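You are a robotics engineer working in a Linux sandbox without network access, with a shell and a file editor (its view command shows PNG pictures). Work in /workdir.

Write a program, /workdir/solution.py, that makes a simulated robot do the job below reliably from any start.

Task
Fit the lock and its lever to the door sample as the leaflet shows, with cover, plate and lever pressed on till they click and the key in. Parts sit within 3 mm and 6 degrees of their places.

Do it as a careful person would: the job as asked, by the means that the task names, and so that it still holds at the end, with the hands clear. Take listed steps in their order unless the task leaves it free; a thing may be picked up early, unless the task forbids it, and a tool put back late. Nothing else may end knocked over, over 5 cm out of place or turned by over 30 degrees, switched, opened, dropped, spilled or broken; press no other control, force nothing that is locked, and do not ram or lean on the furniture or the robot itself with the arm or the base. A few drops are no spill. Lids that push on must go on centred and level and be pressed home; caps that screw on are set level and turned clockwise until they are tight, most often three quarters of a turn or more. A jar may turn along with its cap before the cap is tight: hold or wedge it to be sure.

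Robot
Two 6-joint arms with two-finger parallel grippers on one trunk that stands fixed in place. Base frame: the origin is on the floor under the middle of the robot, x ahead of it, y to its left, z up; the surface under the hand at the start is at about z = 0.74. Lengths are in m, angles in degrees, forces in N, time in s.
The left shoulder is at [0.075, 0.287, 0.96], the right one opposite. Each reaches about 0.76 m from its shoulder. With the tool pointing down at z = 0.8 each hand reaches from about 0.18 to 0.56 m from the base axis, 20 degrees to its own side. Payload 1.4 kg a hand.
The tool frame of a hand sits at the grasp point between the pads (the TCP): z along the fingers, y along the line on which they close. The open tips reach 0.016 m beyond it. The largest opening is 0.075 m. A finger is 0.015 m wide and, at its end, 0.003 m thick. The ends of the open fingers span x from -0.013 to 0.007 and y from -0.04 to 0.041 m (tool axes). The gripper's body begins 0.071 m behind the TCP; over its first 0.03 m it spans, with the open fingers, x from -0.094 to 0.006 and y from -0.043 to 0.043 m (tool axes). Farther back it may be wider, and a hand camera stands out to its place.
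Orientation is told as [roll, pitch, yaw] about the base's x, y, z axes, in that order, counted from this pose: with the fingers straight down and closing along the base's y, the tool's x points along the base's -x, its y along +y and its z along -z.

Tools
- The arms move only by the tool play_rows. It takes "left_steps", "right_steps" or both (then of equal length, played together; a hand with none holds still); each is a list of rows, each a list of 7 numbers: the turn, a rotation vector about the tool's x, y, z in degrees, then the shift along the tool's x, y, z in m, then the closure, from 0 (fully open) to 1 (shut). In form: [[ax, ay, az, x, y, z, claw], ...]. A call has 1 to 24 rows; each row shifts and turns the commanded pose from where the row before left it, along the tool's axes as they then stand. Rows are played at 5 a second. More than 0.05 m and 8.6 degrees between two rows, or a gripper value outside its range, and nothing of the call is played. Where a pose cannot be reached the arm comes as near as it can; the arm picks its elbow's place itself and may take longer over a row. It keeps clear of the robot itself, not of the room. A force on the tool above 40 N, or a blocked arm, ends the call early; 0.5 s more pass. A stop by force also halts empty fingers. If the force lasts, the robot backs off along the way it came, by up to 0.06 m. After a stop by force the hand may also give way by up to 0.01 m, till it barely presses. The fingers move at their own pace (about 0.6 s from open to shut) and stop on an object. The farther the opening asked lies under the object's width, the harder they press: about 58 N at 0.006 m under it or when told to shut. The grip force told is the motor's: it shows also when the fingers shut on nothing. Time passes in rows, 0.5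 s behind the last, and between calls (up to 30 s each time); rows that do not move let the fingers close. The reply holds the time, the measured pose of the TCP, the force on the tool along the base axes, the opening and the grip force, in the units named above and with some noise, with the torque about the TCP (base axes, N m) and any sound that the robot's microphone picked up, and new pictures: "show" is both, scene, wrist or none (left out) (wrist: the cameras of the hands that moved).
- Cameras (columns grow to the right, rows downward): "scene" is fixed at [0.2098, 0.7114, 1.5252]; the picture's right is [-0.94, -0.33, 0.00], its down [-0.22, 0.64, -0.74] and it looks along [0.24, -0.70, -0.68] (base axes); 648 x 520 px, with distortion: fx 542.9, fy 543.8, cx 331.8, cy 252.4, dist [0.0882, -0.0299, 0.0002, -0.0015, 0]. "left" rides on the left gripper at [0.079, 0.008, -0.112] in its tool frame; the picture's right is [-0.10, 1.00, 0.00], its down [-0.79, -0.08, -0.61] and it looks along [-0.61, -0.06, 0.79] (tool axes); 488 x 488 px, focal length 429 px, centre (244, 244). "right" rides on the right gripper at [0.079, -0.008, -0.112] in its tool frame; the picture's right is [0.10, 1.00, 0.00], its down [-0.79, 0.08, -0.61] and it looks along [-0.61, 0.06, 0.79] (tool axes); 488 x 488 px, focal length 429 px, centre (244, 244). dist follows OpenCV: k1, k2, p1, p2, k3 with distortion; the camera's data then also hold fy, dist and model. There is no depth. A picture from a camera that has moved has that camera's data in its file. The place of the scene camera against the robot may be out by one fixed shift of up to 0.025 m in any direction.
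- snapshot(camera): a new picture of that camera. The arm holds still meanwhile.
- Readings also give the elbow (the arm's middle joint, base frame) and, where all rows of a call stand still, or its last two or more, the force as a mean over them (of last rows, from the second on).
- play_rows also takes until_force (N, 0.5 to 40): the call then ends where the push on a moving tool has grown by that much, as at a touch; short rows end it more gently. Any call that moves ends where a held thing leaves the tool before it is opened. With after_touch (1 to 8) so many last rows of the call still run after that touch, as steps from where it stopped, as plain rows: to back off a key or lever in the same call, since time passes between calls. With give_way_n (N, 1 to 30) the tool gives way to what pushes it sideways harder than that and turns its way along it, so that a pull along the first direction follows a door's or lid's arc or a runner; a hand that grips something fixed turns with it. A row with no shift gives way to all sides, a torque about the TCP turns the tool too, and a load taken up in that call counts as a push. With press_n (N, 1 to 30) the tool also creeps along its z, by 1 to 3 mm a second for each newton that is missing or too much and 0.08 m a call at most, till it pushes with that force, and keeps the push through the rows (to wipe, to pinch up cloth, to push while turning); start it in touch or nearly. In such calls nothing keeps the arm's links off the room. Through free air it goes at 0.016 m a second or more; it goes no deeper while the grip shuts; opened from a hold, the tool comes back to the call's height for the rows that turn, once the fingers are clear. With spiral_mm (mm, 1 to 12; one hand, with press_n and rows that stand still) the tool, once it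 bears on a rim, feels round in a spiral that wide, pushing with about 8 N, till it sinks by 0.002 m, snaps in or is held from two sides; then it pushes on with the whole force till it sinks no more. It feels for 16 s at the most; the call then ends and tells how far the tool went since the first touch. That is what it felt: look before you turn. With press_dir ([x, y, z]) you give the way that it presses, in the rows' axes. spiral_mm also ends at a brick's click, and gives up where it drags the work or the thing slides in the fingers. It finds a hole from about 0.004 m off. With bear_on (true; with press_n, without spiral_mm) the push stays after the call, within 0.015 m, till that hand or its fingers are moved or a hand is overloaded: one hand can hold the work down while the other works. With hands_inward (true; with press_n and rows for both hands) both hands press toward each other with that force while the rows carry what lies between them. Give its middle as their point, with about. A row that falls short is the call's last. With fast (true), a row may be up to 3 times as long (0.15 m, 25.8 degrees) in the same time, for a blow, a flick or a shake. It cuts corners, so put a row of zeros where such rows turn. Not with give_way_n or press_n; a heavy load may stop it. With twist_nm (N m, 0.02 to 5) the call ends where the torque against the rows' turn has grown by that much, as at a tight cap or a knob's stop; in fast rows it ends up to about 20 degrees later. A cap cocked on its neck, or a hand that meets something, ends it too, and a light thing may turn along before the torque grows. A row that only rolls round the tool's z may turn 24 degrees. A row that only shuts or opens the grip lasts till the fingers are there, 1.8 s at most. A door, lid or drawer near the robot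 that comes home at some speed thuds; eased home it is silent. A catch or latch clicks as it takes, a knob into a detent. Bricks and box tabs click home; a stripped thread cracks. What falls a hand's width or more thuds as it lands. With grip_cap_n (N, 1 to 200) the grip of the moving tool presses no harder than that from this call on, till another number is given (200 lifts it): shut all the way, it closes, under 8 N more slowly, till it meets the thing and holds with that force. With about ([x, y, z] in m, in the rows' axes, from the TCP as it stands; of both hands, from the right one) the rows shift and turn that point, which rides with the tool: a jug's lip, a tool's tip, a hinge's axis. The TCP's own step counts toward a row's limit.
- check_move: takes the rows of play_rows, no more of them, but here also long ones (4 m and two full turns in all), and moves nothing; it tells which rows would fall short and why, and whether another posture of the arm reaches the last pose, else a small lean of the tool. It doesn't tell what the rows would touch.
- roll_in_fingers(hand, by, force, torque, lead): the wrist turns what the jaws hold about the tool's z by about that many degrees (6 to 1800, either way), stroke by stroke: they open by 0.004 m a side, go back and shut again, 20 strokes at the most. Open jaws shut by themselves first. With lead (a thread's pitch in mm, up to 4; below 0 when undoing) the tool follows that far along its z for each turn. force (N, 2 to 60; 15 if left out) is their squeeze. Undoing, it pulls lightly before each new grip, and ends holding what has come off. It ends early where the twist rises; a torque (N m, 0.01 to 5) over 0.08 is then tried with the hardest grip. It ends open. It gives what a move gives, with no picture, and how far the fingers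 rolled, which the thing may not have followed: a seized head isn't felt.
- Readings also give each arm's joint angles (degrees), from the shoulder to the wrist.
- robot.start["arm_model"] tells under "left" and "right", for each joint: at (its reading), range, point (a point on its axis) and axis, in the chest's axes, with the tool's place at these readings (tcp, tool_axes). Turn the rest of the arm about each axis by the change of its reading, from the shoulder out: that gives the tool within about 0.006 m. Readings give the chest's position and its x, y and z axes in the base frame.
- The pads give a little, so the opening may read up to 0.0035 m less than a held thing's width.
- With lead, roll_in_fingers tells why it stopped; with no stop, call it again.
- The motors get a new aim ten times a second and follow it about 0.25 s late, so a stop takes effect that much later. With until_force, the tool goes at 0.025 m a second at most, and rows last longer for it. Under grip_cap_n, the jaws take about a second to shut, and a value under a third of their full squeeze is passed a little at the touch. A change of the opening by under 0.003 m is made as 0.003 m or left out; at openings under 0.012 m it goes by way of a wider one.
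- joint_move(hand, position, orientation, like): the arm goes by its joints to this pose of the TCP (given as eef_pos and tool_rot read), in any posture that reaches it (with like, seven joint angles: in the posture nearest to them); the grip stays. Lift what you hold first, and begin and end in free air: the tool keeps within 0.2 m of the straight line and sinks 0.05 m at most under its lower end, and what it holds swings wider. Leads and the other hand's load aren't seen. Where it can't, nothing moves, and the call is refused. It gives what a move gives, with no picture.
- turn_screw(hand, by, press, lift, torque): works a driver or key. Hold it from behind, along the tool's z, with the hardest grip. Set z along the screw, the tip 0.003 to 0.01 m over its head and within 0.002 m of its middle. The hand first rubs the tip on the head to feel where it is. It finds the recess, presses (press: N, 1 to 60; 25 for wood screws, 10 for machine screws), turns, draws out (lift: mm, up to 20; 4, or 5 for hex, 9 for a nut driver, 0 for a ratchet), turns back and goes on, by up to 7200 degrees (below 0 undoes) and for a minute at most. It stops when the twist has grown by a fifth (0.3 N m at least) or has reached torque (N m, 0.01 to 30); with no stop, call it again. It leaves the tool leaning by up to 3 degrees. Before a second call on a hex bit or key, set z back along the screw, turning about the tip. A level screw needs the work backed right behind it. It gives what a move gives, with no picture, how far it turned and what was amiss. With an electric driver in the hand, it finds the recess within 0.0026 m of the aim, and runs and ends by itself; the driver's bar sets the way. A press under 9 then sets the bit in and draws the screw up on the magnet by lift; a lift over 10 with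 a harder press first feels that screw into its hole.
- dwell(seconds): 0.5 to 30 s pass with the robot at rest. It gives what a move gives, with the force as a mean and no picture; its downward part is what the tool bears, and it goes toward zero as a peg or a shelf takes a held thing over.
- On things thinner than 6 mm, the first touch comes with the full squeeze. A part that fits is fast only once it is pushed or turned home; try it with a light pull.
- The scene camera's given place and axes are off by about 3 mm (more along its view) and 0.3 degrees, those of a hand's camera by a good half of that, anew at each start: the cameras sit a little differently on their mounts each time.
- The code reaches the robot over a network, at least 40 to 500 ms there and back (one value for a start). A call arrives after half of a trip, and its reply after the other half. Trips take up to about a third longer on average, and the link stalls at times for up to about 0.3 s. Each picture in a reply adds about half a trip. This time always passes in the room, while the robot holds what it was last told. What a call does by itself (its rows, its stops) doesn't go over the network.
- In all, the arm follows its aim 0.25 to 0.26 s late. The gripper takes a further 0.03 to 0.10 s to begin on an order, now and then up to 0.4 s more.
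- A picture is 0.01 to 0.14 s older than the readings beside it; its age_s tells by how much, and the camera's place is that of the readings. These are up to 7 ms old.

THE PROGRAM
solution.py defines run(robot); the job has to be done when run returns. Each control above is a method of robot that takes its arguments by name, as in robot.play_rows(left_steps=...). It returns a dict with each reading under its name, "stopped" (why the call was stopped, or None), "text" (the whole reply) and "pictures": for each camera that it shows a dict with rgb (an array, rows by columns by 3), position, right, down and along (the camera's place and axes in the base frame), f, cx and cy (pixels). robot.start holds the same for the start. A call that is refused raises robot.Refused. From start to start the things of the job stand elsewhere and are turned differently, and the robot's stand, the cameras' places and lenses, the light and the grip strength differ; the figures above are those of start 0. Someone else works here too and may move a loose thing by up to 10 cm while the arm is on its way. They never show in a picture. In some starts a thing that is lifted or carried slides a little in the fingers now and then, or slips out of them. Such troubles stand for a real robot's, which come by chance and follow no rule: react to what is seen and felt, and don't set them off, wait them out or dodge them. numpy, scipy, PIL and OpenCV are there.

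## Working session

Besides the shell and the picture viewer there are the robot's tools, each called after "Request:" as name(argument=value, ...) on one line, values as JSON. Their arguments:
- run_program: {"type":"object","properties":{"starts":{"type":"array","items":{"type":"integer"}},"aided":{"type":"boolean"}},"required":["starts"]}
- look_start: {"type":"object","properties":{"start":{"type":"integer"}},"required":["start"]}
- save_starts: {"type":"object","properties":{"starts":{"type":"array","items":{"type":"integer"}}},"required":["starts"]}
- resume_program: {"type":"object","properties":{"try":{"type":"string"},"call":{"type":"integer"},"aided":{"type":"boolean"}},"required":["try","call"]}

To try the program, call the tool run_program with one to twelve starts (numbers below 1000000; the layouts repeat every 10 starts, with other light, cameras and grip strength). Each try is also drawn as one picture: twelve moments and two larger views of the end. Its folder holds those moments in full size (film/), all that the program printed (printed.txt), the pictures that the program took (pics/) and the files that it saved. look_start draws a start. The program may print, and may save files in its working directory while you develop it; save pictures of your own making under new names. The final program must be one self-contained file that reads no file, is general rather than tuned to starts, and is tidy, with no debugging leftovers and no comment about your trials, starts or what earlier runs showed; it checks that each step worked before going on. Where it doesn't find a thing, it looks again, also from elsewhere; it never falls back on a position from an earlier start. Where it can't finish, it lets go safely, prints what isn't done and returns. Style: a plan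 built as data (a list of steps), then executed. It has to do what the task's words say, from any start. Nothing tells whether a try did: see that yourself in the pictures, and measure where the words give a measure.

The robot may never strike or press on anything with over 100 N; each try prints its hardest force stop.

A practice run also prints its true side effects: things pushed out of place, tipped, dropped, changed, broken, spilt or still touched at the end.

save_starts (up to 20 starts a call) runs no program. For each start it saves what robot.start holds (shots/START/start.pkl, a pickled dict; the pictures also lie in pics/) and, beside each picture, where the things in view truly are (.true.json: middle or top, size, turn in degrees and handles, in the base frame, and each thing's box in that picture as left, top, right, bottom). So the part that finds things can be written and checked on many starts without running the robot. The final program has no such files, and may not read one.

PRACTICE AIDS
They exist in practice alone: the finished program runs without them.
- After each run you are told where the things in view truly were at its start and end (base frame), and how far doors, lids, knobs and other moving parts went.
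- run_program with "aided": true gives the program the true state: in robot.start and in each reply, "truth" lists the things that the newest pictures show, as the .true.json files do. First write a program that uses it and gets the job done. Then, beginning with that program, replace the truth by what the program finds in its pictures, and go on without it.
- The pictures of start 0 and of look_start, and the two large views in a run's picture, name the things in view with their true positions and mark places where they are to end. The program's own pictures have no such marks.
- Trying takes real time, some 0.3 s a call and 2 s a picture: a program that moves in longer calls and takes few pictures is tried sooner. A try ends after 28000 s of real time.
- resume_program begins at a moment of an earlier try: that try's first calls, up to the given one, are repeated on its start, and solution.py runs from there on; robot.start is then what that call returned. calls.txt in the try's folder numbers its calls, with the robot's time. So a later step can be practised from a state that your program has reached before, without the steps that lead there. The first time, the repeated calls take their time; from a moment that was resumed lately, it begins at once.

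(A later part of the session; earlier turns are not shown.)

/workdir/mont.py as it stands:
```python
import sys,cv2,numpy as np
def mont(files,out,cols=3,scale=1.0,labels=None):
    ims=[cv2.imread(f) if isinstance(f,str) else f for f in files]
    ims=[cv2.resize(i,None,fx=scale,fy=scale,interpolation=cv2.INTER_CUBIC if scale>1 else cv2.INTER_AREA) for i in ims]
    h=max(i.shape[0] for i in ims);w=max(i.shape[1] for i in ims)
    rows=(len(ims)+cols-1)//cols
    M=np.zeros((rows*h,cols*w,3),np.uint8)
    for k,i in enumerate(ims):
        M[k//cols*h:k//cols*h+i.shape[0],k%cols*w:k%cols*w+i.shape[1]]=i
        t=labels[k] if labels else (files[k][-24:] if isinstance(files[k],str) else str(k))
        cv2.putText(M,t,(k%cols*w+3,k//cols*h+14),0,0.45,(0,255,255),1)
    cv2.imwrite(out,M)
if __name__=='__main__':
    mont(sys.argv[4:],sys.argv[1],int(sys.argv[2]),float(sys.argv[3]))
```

```bash
cd /workdir; ls runs/003_start0 runs/003_start0/*/; cat runs/003_start0/calls.txt; grep refused runs/003_start0/printed.txt; python3 mont.py tmp/a.png 4 1 $(ls runs/003_start0/pics/*.png | grep -v 000_)
```

```text
runs/003_start0:
calls.txt
film
film.png
pics
printed.txt
solution.py

runs/003_start0/film/:
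00_0s.png
01_0s.png
02_5s.png
03_5s.png
04_5s.png
05_5s.png
06_10s.png
07_10s.png
08_10s.png
09_10s.png
10_11s.png
11_11s.png

runs/003_start0/pics/:
000_left.json
000_left.png
000_right.json
000_right.png
000_scene.json
000_scene.png
004_left.json
004_left.png
012_left.json
012_left.png
016_left.json
016_left.png
019_right.json
019_right.png
021_right.json
021_right.png
1 1.6 s joint_move
2 1.9 s snapshot
3 4.7 s joint_move
4 4.9 s snapshot
5 6.7 s joint_move
6 7.0 s snapshot
7 8.6 s joint_move
8 8.8 s snapshot
9 10.2 s joint_move
10 10.4 s snapshot
refused [0.3, -0.4, 1.05] [0, 0, 0] it found no way there; nothing moved
refused [0.56, 0.1, 1.04] [0, -35, 0] it found no way there; nothing moved
refused [0.56, 0.0, 1.04] [0, -35, 0] it found no way there; nothing moved
refused [0.6, 0.0, 0.98] [0, -45, 0] it found no way there; nothing moved
refused [0.56, -0.1, 1.04] [0, -35, 0] it found no way there; nothing moved
refused [0.6, -0.1, 0.98] [0, -45, 0] it found no way there; nothing moved
refused [0.56, 0.0, 0.9] [0, 0, 0] it found no way there; nothing moved
refused [0.6, 0.0, 0.9] [0, 20, 0] it found no way there; nothing moved
refused [0.58, 0.3, 0.9] [0, 0, 0] it found no way there; nothing moved
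refused [0.58, -0.33, 0.93] [0, 0, 0] it found no way there; nothing moved
```

View /workdir/tmp/a.png

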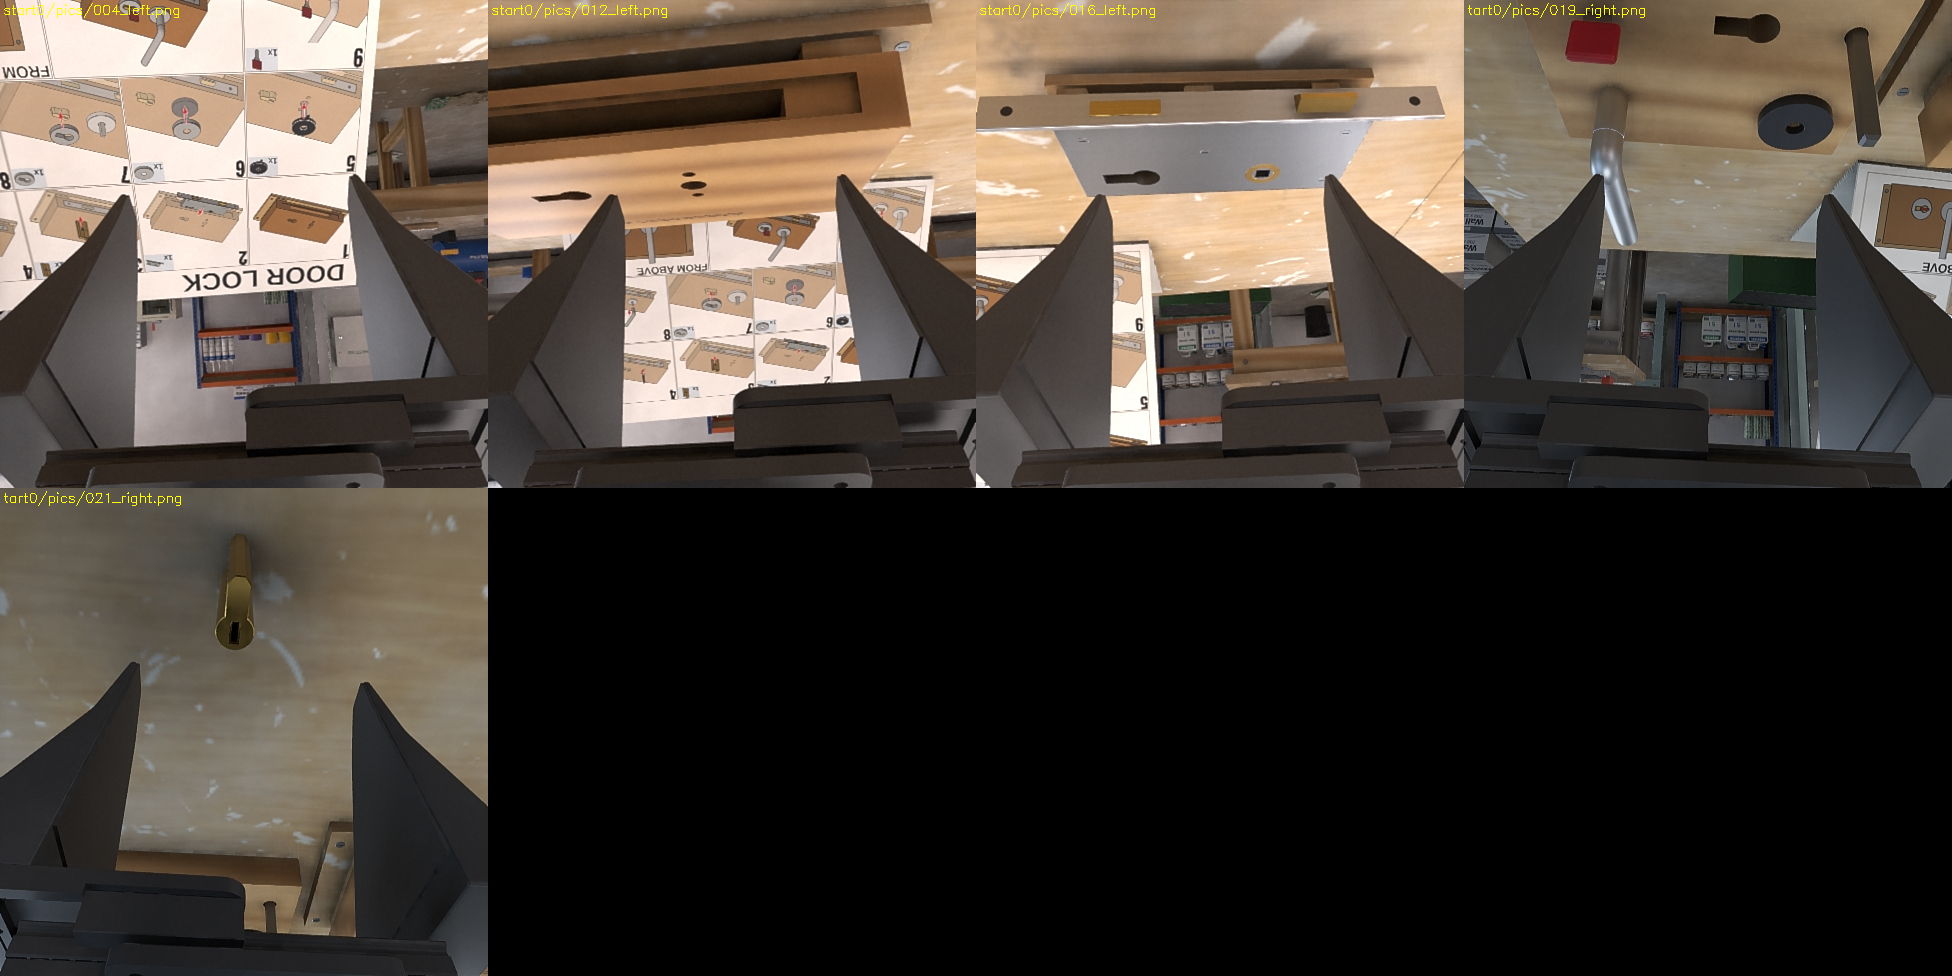

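View /workdir/runs/003_start0/film.png

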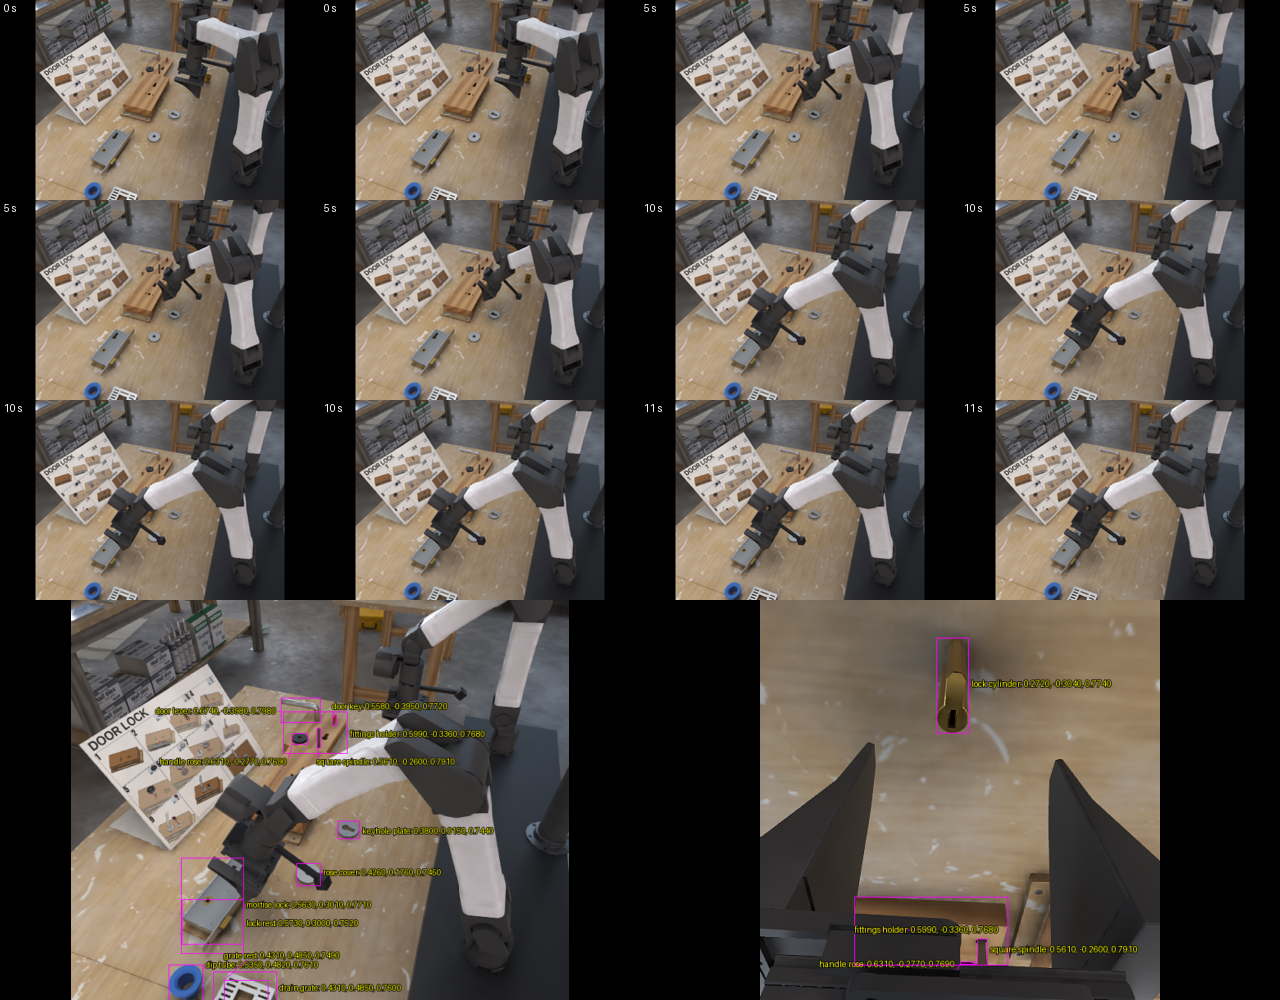

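```bash
cd /workdir; cat > kin.py <<'E'
import numpy as np, pickle
from scipy.spatial.transform import Rotation as Rot
from scipy.optimize import least_squares
R0=np.diag([-1.,1,-1])
def rpy(r,p,y): return Rot.from_euler('xyz',[r,p,y],degrees=True).as_matrix()@R0
def torpy(R): return Rot.from_matrix(R@R0).as_euler('xyz',degrees=True)
class Arm:
    def __init__(s,start,h):
        m=start['arm_model'][h]; idx=[0,1,3,4,5,6]
        s.at=np.array(m['at'])[idx]; s.rng=np.array(m['range'])[idx]
        c=np.array(start['chest position'])
        s.pt=np.array(m['point'])[idx]+c; s.ax=np.array(m['axis'])[idx]; s.ax/=np.linalg.norm(s.ax,axis=1)[:,None]
        s.tcp=np.array(m['tcp'])+c; s.R=Rot.from_matrix(np.array(m['tool_axes']).T).as_matrix()
    def fk(s,q):
        R=np.eye(3);t=np.zeros(3)
        for i in range(6):
            Ri=Rot.from_rotvec(s.ax[i]*np.radians(q[i]-s.at[i])).as_matrix()
            t=t+R@(s.pt[i]-Ri@s.pt[i]);R=R@Ri
        return R@s.tcp+t,R@s.R
    def ik(s,p,R,q0=None):
        def f(q):
            a,B=s.fk(q); return np.r_[a-p,0.2*Rot.from_matrix(B@R.T).as_rotvec()]
        r=least_squares(f,s.at if q0 is None else q0,bounds=(s.rng[:,0],s.rng[:,1]),x_scale=50)
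        return r.x,np.linalg.norm(r.fun)
if __name__=='__main__':
    st=pickle.load(open('shots/0/start.pkl','rb'))
    a=Arm(st,'left')
    for q in ([0,0,90,0,90,0],[0,0,90,88,90,0],[0,0,90,88,90,30],[0,0,90,0,120,0]):
        p,R=a.fk(np.array(q)); print(q,p.round(4),torpy(R).round(1))
    for pitch in (10,0,-10,-20,-30,-45,-60,-90):
        print('pitch',pitch,end=': ')
        for z in (0.75,0.8,0.85,0.9,0.95,1.0):
            ok=[x for x in np.arange(0.2,0.9,0.01) if a.ik(np.array([x,0.3,z]),rpy(0,pitch,0),np.array([0,30,90,20,90,0]))[1]<1e-4]
            print(z,(round(min(ok)-.06,2),round(max(ok)-.06,2)) if ok else None,end='  ')
        print()
E
python3 kin.py | sed 's/np.float64//g'; python3 -c "
import cv2
i=cv2.imread('runs/003_start0/pics/004_left.png')[:310,:400]
cv2.imwrite('tmp/a.png',cv2.resize(i[::-1,::-1],None,fx=3.5,fy=3.5,interpolation=cv2.INTER_CUBIC))"
```

```text
[0, 0, 90, 0, 90, 0] [0.5654 0.3001 1.2398] [ 72.6 -90.  -72.6]
[0, 0, 90, 88, 90, 0] [0.2894 0.3    1.0422] [ 0. -2.  0.]
[0, 0, 90, 88, 90, 30] [0.2953 0.278  1.0424] [-1.  -1.7 30. ]
[0, 0, 90, 0, 120, 0] [0.5431 0.3832 1.2398] [ 80.9 -90.  -50.9]
pitch 10: 0.75 ((0.14), (0.45))  0.8 ((0.14), (0.44))  0.85 ((0.14), (0.42))  0.9 ((0.14), (0.39))  0.95 ((0.14), (0.34))  1.0 ((0.15), (0.22))  
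pitch 0: 0.75 ((0.14), (0.49))  0.8 ((0.14), (0.48))  0.85 ((0.14), (0.47))  0.9 ((0.14), (0.45))  0.95 ((0.14), (0.41))  1.0 ((0.14), (0.35))  
pitch -10: 0.75 ((0.14), (0.53))  0.8 ((0.14), (0.52))  0.85 ((0.14), (0.51))  0.9 ((0.14), (0.5))  0.95 ((0.14), (0.47))  1.0 ((0.14), (0.43))  
pitch -20: 0.75 ((0.14), (0.57))  0.8 ((0.14), (0.57))  0.85 ((0.14), (0.56))  0.9 ((0.14), (0.54))  0.95 ((0.14), (0.52))  1.0 ((0.14), (0.49))  
pitch -30: 0.75 ((0.19), (0.61))  0.8 ((0.15), (0.61))  0.85 ((0.14), (0.6))  0.9 ((0.14), (0.58))  0.95 ((0.14), (0.56))  1.0 ((0.14), (0.54))  
pitch -45: 0.75 ((0.25), (0.67))  0.8 ((0.24), (0.67))  0.85 ((0.14), (0.66))  0.9 ((0.14), (0.65))  0.95 ((0.14), (0.63))  1.0 ((0.14), (0.61))  
pitch -60: 0.75 ((0.33), (0.71))  0.8 ((0.3), (0.72))  0.85 ((0.28), (0.72))  0.9 ((0.18), (0.71))  0.95 ((0.16), (0.7))  1.0 ((0.14), (0.68))  
pitch -90: 0.75 ((0.59), (0.74))  0.8 ((0.57), (0.76))  0.85 ((0.53), (0.77))  0.9 ((0.47), (0.77))  0.95 ((0.34), (0.77))  1.0 ((0.24), (0.76))  
```

View /workdir/tmp/a.png

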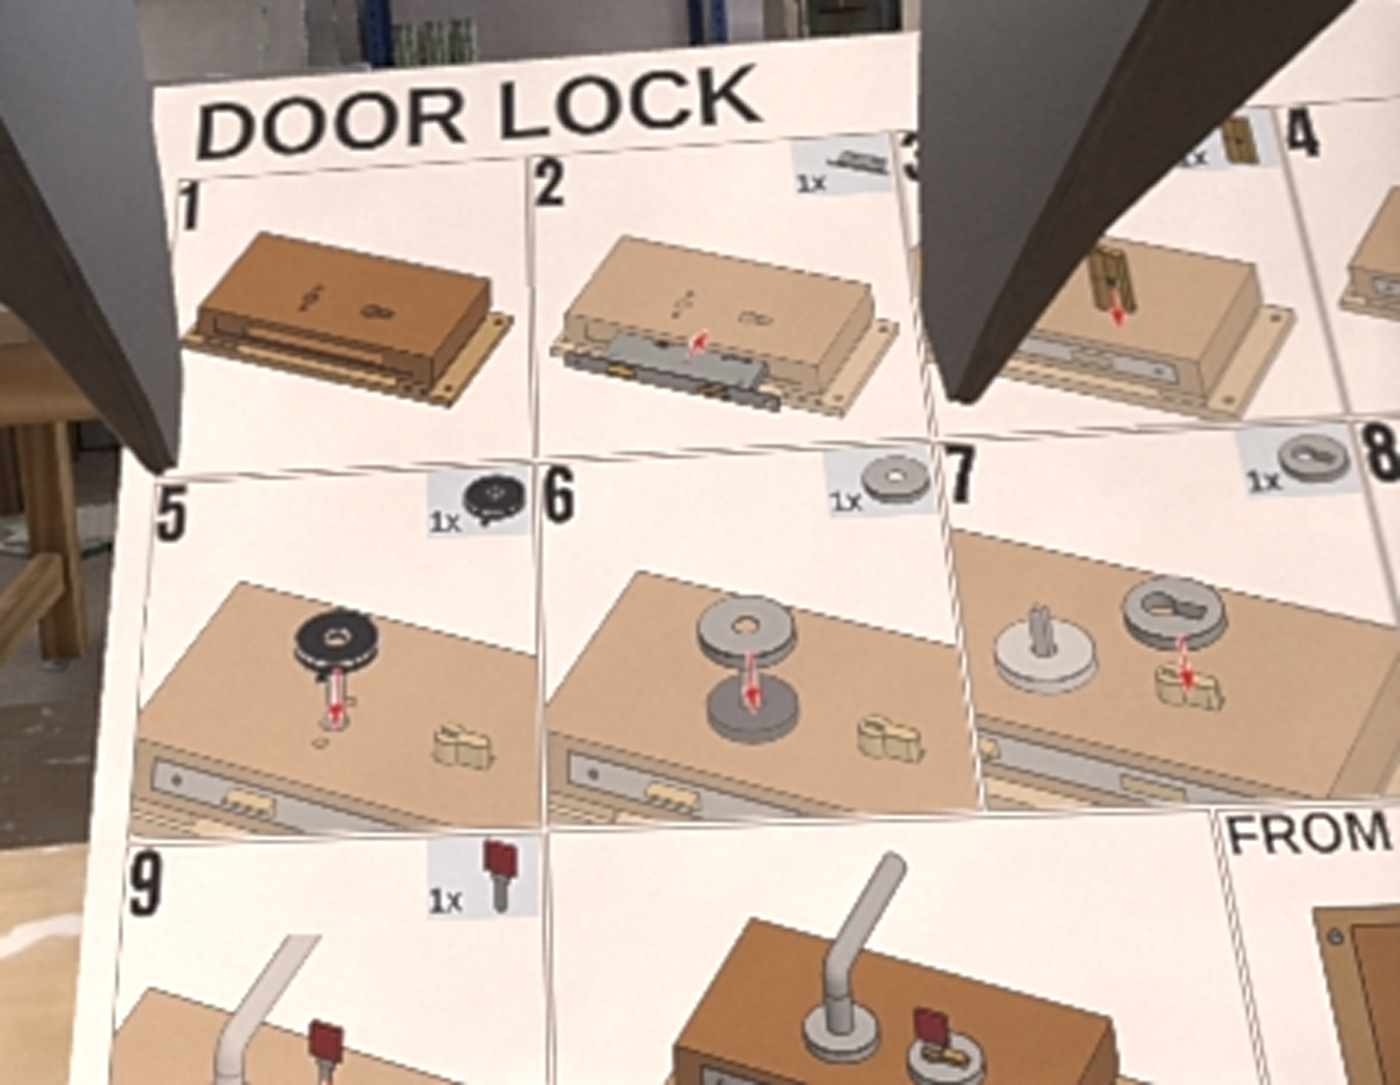

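```bash
cd /workdir; cat > solution.py <<'E'
import numpy as np, cv2, pickle, os
from scipy.spatial.transform import Rotation as Rot
from scipy.optimize import least_squares
E
sed -n '4,/^if __name__/p' kin.py | head -n -1 >> solution.py
cat >> solution.py <<'E'
def run(robot):
    print(os.getcwd(), os.path.exists('/workdir/kin.py'))
    st=robot.start
    arms={h:Arm(st,h) for h in ('left','right')}
    log=[]
    cur={h:arms[h].at for h in arms}
    def view(h,target,dist,pitch,az,roll=0,v=120):
        sg=1 if h=='left' else -1
        R=rpy(0,-pitch,az)@Rot.from_euler('z',roll,degrees=True).as_matrix()
        C=np.array([[-0.1*sg,1,0],[-.79,-.08*sg,-.61],[-.61,-.06*sg,.79]]).T
        d=C@np.array([0,(v-244)/429,1]);d/=np.linalg.norm(d)
        p=np.array(target)-R@(np.array([.079,.008*sg,-.112])+dist*d)
        q,e=arms[h].ik(p,R,cur[h])
        if e>1e-4: print('noik',h,target,dist,pitch,az,p.round(3)); return
        if p[2]<0.85 and p[0]>0.43 or p[2]<0.79: print('low',h,target,dist,pitch,az,p.round(3)); return
        mv(h,p,R)
    def mv(h,p,R):
        try:
            r=robot.joint_move(hand=h,position=[float(x) for x in p],orientation=[float(x) for x in torpy(R)])
        except robot.Refused as e:
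            print('refused',h,p,e); return
        r=robot.dwell(seconds=0.5)
        s=robot.snapshot(camera=h)
        r=dict(r); r['pic']=s['pictures'][h]; r['hand']=h; r['cmd']=(p,R); log.append(r)
        print(len(log)-1,h,(np.array(r[h+'_eef_pos'])-p).round(4),(np.array(r[h+'_tool_rot'])-torpy(R)).round(1),r[h+'_force'])
    mv('right',np.array([0.25,-0.42,1.0]),rpy(0,0,-20))
    D=[0.53,-0.01,0.8]
    for dist,pitch,az in [(.3,0,0),(.3,15,-20),(.3,30,0),(.25,10,-30),(.22,20,-30),(.22,20,0),(.25,30,-60),(.2,30,-30),(.3,45,-10),(.28,20,-80)]:
        view('left',D,dist,pitch,az)
    view('left',[0.48,0.0,0.78],.2,35,0,v=100)
    view('left',[0.48,0.08,0.78],.18,35,0,v=100)
    view('left',[0.48,-0.08,0.78],.18,35,0,v=100)
    for t in ([0.38,0.015,0.745],[0.426,0.176,0.745]):
        for dist,pitch,az in [(.16,0,0),(.16,30,-30),(.16,45,-10)]: view('left',t,dist,pitch,az,v=100)
    L=[0.563,0.301,0.77]
    for dist,pitch,az in [(.3,0,0),(.25,0,0),(.25,15,30),(.25,15,-30),(.25,30,0),(.22,35,45),(.22,35,-45),(.3,45,0)]:
        view('left',L,dist,pitch,az)
    mv('left',np.array([0.66,0.0,0.96]),rpy(0,-55,-25)) 
    mv('left',np.array([0.55,0.0,0.93]),rpy(0,-35,-15))
    mv('left',np.array([0.25,0.42,1.0]),rpy(0,0,20))
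    for dist,pitch,az in [(.3,0,0),(.3,15,20),(.25,10,30),(.22,20,30),(.22,20,0),(.25,30,60),(.2,30,30),(.28,20,80)]:
        view('right',D,dist,pitch,az)
    H=[0.6,-0.336,0.78]
    for dist,pitch,az in [(.3,0,0),(.28,15,30),(.28,15,-30),(.28,30,0),(.25,30,55),(.25,30,-55),(.24,15,0)]:
        view('right',H,dist,pitch,az)
    for dist,pitch,az in [(.2,0,0),(.2,20,60),(.2,20,-60),(.2,25,100),(.2,25,-100),(.2,30,0)]:
        view('right',[0.272,-0.304,0.78],dist,pitch,az)
    pickle.dump((st,log),open('log.pkl','wb'))
E
```

```text
(no output)
```

Request:
run_program(starts=[0])

```text
start 0: the program ran to its end; ended at 107 s after 110 calls; force stops 0; side effects: none; picture: runs/004_start0/film.png
truly, at the start (base frame, m): mortise lock middle [0.563, 0.301, 0.771], turned -96.0 degrees; lock cylinder middle [0.272, -0.304, 0.774], turned 177.0 degrees; square spindle middle [0.561, -0.26, 0.791], turned -92.0 degrees; handle rose middle [0.631, -0.277, 0.769], turned -92.0 degrees; door key middle [0.558, -0.395, 0.772], turned -92.0 degrees; rose cover middle [0.426, 0.176, 0.745], turned -34.0 degrees; keyhole plate middle [0.38, 0.015, 0.744], turned 170.0 degrees; door lever middle [0.674, -0.398, 0.798], turned -92.0 degrees; fittings holder middle [0.599, -0.336, 0.768], turned -92.0 degrees
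truly, at the end (base frame, m): mortise lock middle [0.563, 0.301, 0.771], turned -96.0 degrees; lock cylinder middle [0.272, -0.304, 0.774], turned 177.0 degrees; square spindle middle [0.561, -0.26, 0.791], turned -92.0 degrees; handle rose middle [0.631, -0.277, 0.769], turned -92.0 degrees; door key middle [0.558, -0.395, 0.772], turned -92.0 degrees; door lever middle [0.674, -0.398, 0.798], turned -92.0 degrees; drain grate middle [0.431, 0.485, 0.76], turned -90.0 degrees; grate rest middle [0.431, 0.485, 0.749], turned -90.0 degrees; fittings holder middle [0.599, -0.336, 0.768], turned -92.0 degrees; drain frame middle [0.435, 0.615, 0.76], turned -90.0 degrees; dip tube middle [0.535, 0.482, 0.761], turned -90.0 degrees; trap cup middle [0.542, 0.565, 0.772], turned -90.0 degrees; lock rest middle [0.573, 0.3, 0.752], turned -96.0 degrees; lip seal middle [0.425, 0.737, 0.746], turned -90.0 degrees; hair sieve middle [0.542, 0.647, 0.746], turned -90.0 degrees
[-0.0001  0.0013 -0.0031] [0.1 0.5 0.2] [2.0, -1.0, -0.9]
10 left [-0.001   0.0006 -0.0036] [ 0.7  0.7 -0.5] [0.8, -0.5, 0.0]
low left [0.426, 0.176, 0.745] 0.16 0 0 [0.453 0.173 0.784]
11 left [ 0.      0.0011 -0.0024] [0.1 0.3 0.3] [-0.3, 0.2, -0.6]
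12 left [ 0.0002  0.0003 -0.0013] [ 0.   0.1 -0.1] [0.9, 0.6, -0.8]
noik left [0.563, 0.301, 0.77] 0.3 0 0 [0.532 0.304 0.937]
noik left [0.563, 0.301, 0.77] 0.25 0 0 [0.55  0.302 0.89 ]
13 left [0.0003 0.0009 0.002 ] [-0.  -0.5 -0.1] [-1.1, -0.1, 0.2]
14 left [ 0.     -0.0004  0.0001] [ 0.3  0.1 -0.2] [0.3, 0.4, -0.1]
15 left [ 0.0003  0.     -0.0021] [-0.2  0.4  0. ] [1.5, 0.7, -0.1]
low left [0.563, 0.301, 0.77] 0.22 35 45 [0.525 0.262 0.845]
low left [0.563, 0.301, 0.77] 0.22 35 -45 [0.524 0.339 0.845]
16 left [ 0.001  -0.0009 -0.001 ] [-0.1  0.3 -0.1] [0.8, 0.1, -0.4]
17 left [ 0.0002 -0.0016  0.0048] [ 0.1 -0.6 -0.3] [-2.0, 2.1, -0.2]
18 left [-0.0014 -0.0015 -0.0001] [ 0.   0.3 -0.4] [0.2, -0.5, -0.5]
19 left [ 0.0008  0.0012 -0.0009] [0.4 0.3 0. ] [0.8, 0.5, 1.1]
noik right [0.53, -0.01, 0.8] 0.3 0 0 [ 0.499 -0.013  0.967]
20 right [-0.0014  0.0043  0.0021] [ 0.4 -0.6  0.5] [0.1, -0.7, 0.3]
noik right [0.53, -0.01, 0.8] 0.25 10 30 [ 0.501 -0.027  0.916]
21 right [-0.0005  0.0002  0.0005] [-0.1  0.1  0. ] [0.5, -0.3, 0.5]
22 right [ 0.0014 -0.0001  0.002 ] [ 0.2 -0.2 -0.1] [-0.8, -0.8, 0.5]
23 right [-0.0001 -0.001  -0.0024] [ 0.2  0.4 -0.3] [-0.6, 0.7, -0.4]
24 right [-0.0022 -0.0006  0.0007] [-0.   0.4  0.2] [-1.3, -0.6, -0.4]
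25 right [-0.0006  0.0002  0.001 ] [-0.1  0.1 -0. ] [0.0, -0.4, 0.4]
noik right [0.6, -0.336, 0.78] 0.3 0 0 [ 0.569 -0.339  0.947]
26 right [ 0.0023 -0.0008 -0.004 ] [-0.2  0.2  0.3] [2.0, -1.0, -0.2]
27 right [-0.0005  0.0003 -0.0037] [-0.2  0.5  0.3] [1.7, -0.3, 0.8]
28 right [ 0.0008  0.     -0.0021] [ 0.1  0.4 -0.2] [1.8, 0.2, 0.4]
29 right [ 0.0003 -0.0002  0.0022] [-0.3  0.1  0. ] [-1.2, 1.0, 0.3]
30 right [-0.0007  0.0004 -0.0031] [-0.3  0.2  0.4] [1.8, 1.0, -0.2]
31 right [ 0.0004 -0.0004  0.0014] [-0.1 -0.2  0. ] [-2.2, 0.4, -0.4]
32 right [0.0002 0.0004 0.0004] [0.4 0.4 0.1] [0.5, 0.8, -0.5]
33 right [-0.0003 -0.0002 -0.0001] [ 0.1  0.3 -0.3] [1.4, -0.6, 0.1]
34 right [ 0.      0.0001 -0.0002] [0.1 0.2 0.1] [1.1, 0.2, -0.6]
refused right [ 0.27565359 -0.32993631  0.84933312] it found no way there; nothing moved
35 right [-0.0012  0.0002  0.0001] [ 0.1  0.4 -0. ] [-1.1, -1.7, 0.9]
refused right [ 0.23988011 -0.30309429  0.84678783] it found no way there; nothing moved
```

```bash
cd /workdir; ls runs/004_start0; head -22 runs/004_start0/printed.txt; python3 -c "
import pickle,mont
st,log=pickle.load(open('runs/004_start0/log.pkl','rb'))
ims=[r['pic']['rgb'][:400,:,::-1] for r in log]
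mont.mont(ims[:20],'tmp/a.png',5,0.8)
mont.mont(ims[20:],'tmp/b.png',5,0.8,[str(i) for i in range(20,40)])
"
```

```text
calls.txt
film
film.png
log.pkl
pics
printed.txt
solution.py
/workdir/runs/004_start0 True
0 right [ 0.0009 -0.0008 -0.0004] [-0.3  0.  -0.1] [1.0, 0.0, -0.2]
noik left [0.53, -0.01, 0.8] 0.3 0 0 [ 0.499 -0.007  0.967]
1 left [-0.0007 -0.002   0.0032] [-0.5 -0.2  0.2] [-1.4, 1.6, -0.5]
2 left [-0.     -0.0005 -0.0033] [ 0.2  0.7 -0.4] [1.5, -1.0, 1.0]
noik left [0.53, -0.01, 0.8] 0.25 10 -30 [0.501 0.007 0.916]
3 left [0.0014 0.     0.0027] [ 0.1 -0.4 -0.1] [-2.1, 0.6, -0.1]
4 left [ 0.0016 -0.0003  0.0028] [-0.3 -0.4 -0.1] [-1.7, 1.5, 0.3]
5 left [ 0.0003  0.0004 -0.0031] [-0.4  0.5  0.4] [1.8, -0.9, 0.3]
6 left [-0.0014  0.0001  0.0023] [-0.2  0.1 -0.2] [-0.9, 0.4, 0.1]
7 left [ 0.0004 -0.0006 -0.0028] [ 0.1  0.5 -0.6] [0.8, -1.3, -0.6]
noik left [0.53, -0.01, 0.8] 0.28 20 -80 [0.519 0.062 0.931]
8 left [-0.001   0.0005  0.0018] [-0.1 -0.4 -0.2] [-2.0, 2.0, 0.7]
low left [0.48, 0.08, 0.78] 0.18 35 0 [0.463 0.078 0.839]
low left [0.48, -0.08, 0.78] 0.18 35 0 [ 0.463 -0.082  0.839]
low left [0.38, 0.015, 0.745] 0.16 0 0 [0.407 0.012 0.784]
9 left [-0.0001  0.0013 -0.0031] [0.1 0.5 0.2] [2.0, -1.0, -0.9]
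10 left [-0.001   0.0006 -0.0036] [ 0.7  0.7 -0.5] [0.8, -0.5, 0.0]
low left [0.426, 0.176, 0.745] 0.16 0 0 [0.453 0.173 0.784]
11 left [ 0.      0.0011 -0.0024] [0.1 0.3 0.3] [-0.3, 0.2, -0.6]
12 left [ 0.0002  0.0003 -0.0013] [ 0.   0.1 -0.1] [0.9, 0.6, -0.8]
noik left [0.563, 0.301, 0.77] 0.3 0 0 [0.532 0.304 0.937]
```

View /workdir/tmp/a.png

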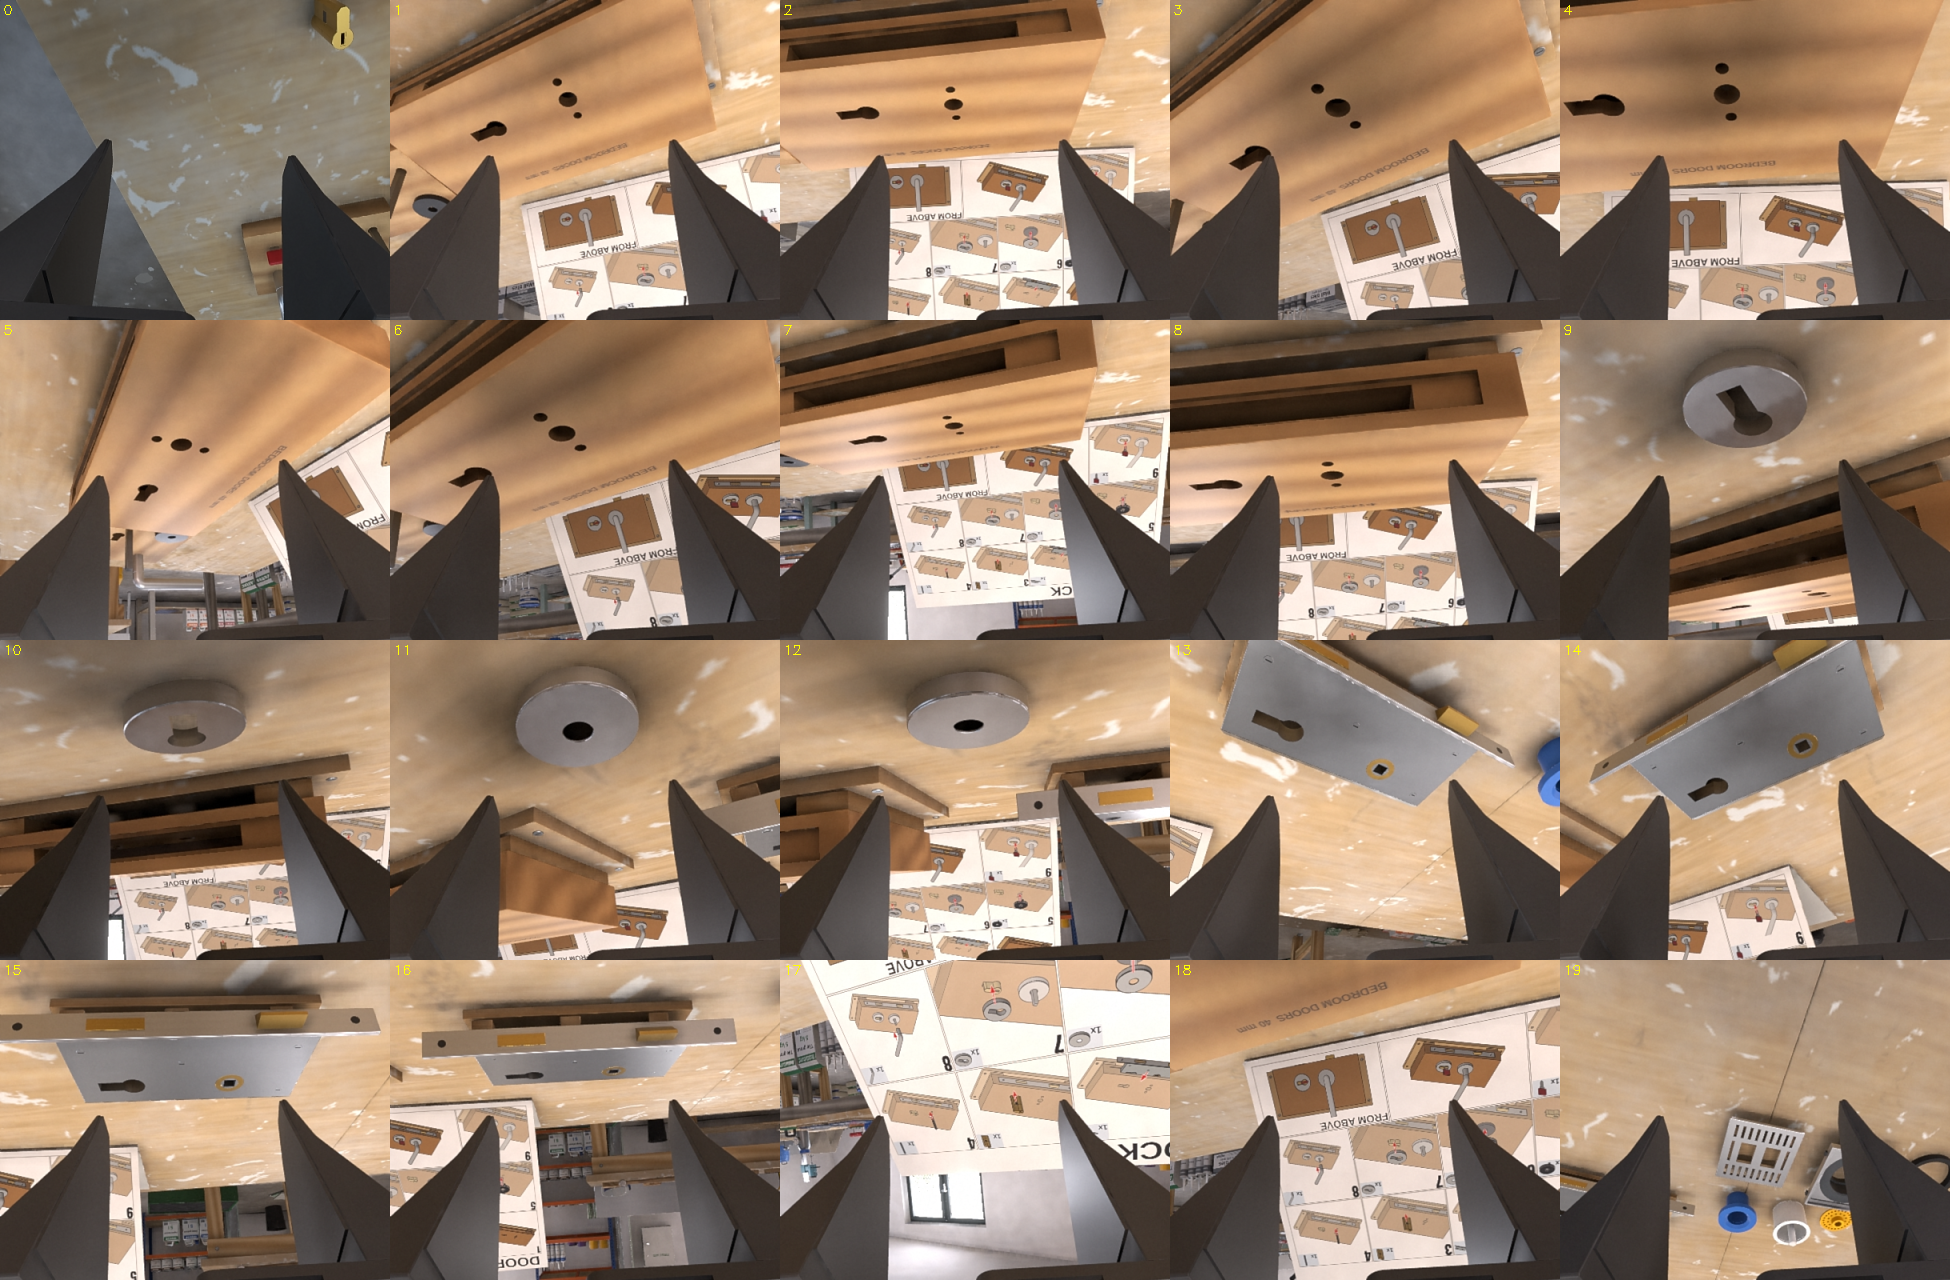

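View /workdir/tmp/b.png

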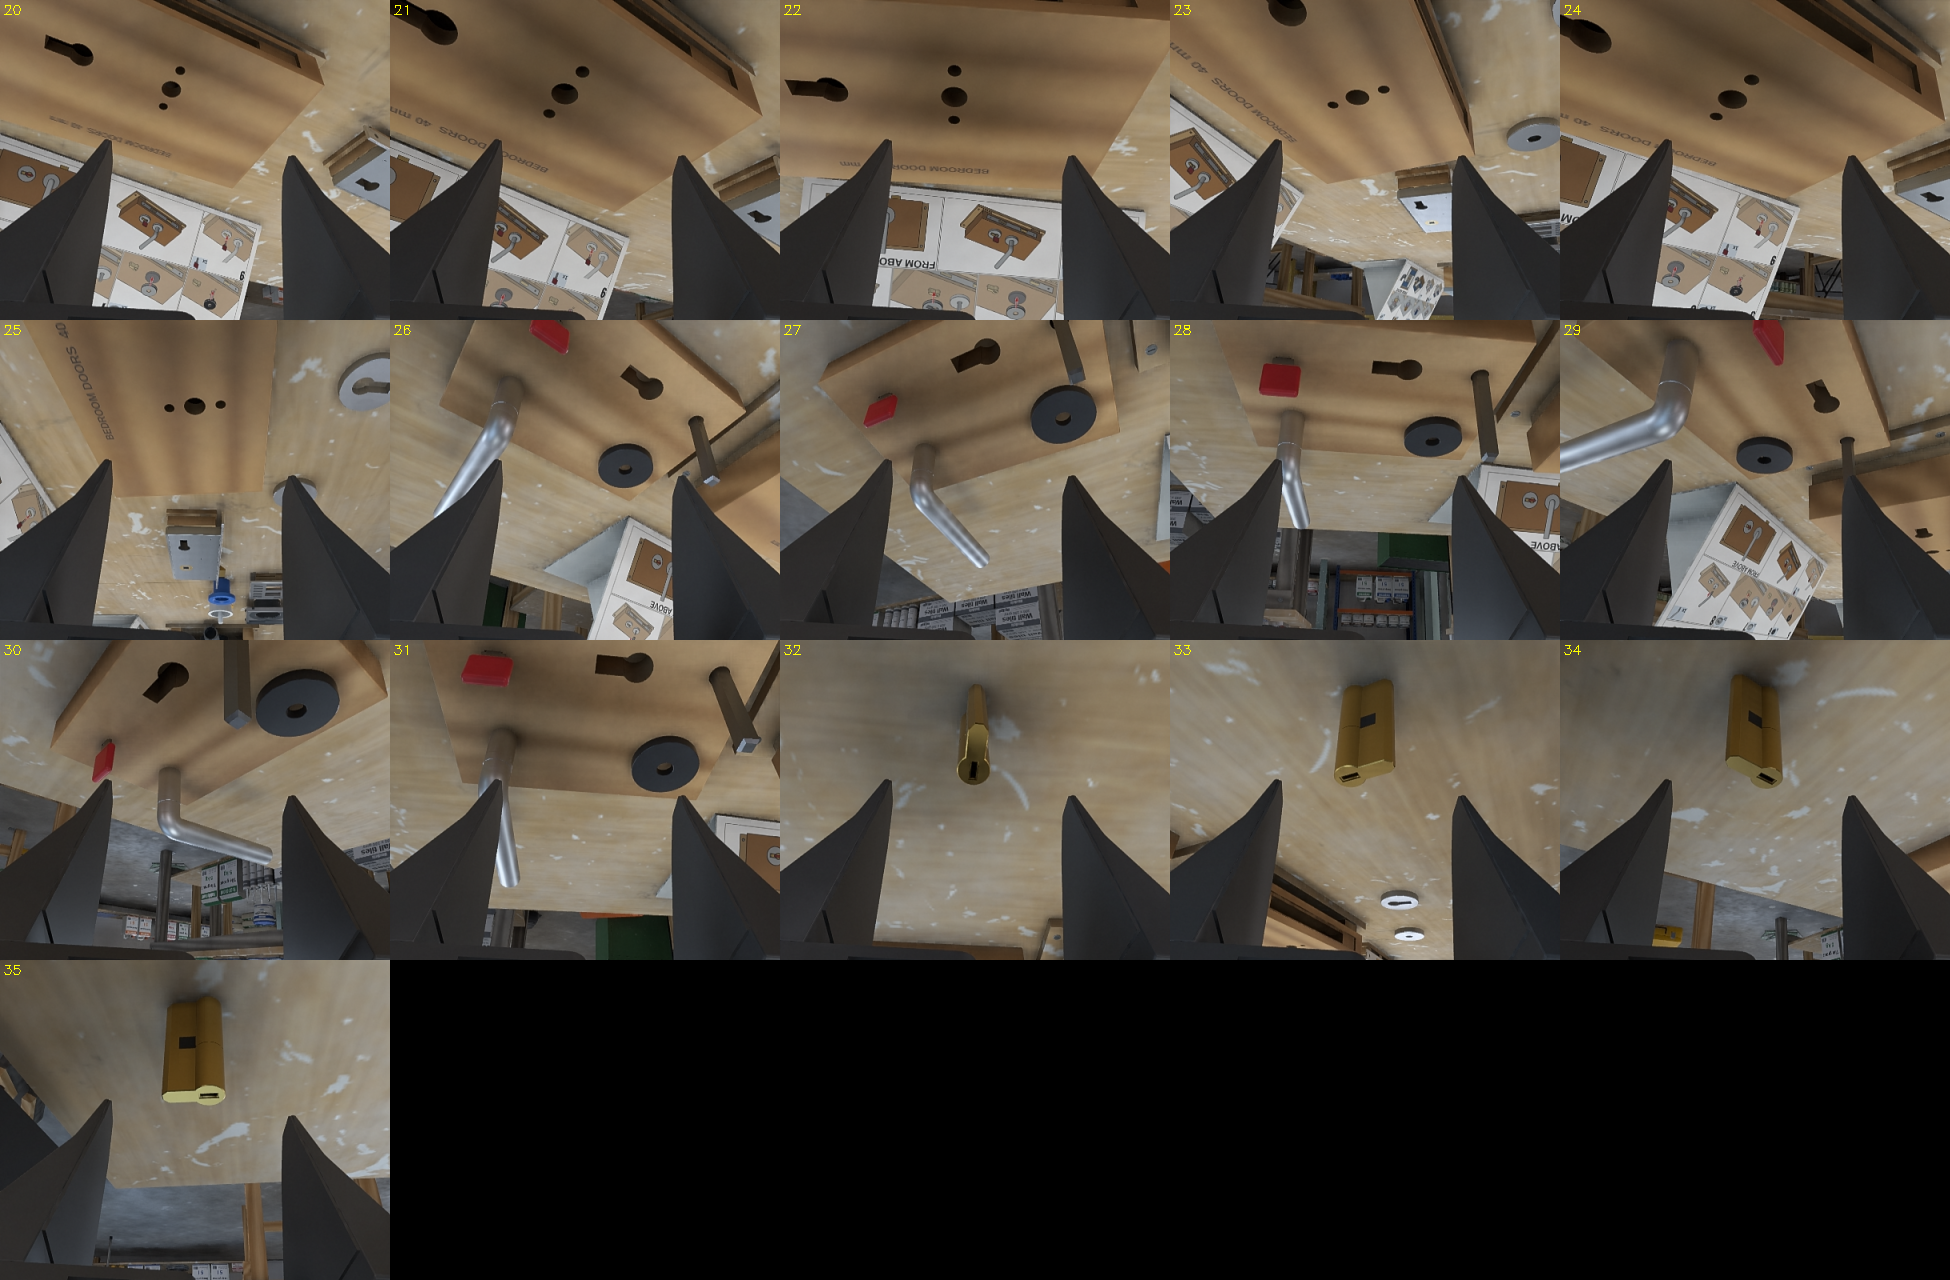

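```bash
cd /workdir
cat > tmp/o.py <<'E'
import pickle,cv2,numpy as np,sys
sys.path.insert(0,'/workdir');import mont
st,log=pickle.load(open('runs/004_start0/log.pkl','rb'))
def ortho(p,z,x0,x1,y0,y1,res):
    X,Y=np.meshgrid(np.arange(x1,x0,-res),np.arange(y1,y0,-res),indexing='ij')
    P=np.stack([X,Y,X*0+z],-1)-p['position']
    d=P@p['along'];u=p['cx']+p['f']*(P@p['right'])/d;v=p['cy']+p['f']*(P@p['down'])/d
    im=cv2.remap(p['rgb'][:,:,::-1].copy(),u.astype('f4'),v.astype('f4'),cv2.INTER_CUBIC)
    for x in np.arange(np.ceil(x0*50)/50,x1,0.02):
        r=int((x1-x)/res);cv2.line(im,(0,r),(8,r),(0,255,0));cv2.putText(im,'%.2f'%x,(10,r+4),0,.35,(0,255,0))
    for y in np.arange(np.ceil(y0*50)/50,y1,0.04):
        c=int((y1-y)/res);cv2.line(im,(c,im.shape[0]-8),(c,im.shape[0]),(0,255,0));cv2.putText(im,'%.2f'%y,(c-12,im.shape[0]-10),0,.35,(0,255,0))
    return im
ims=[ortho(log[i]['pic'],0.8,0.42,0.68,-0.18,0.18,0.0005) for i in (1,2,20,23)]+[ortho(log[i]['pic'],0.778,0.46,0.72,0.12,0.48,0.0005) for i in (14,15)]
mont.mont(ims,'tmp/a.png',2,1)
E
python3 tmp/o.py
```

```text
(no output)
```

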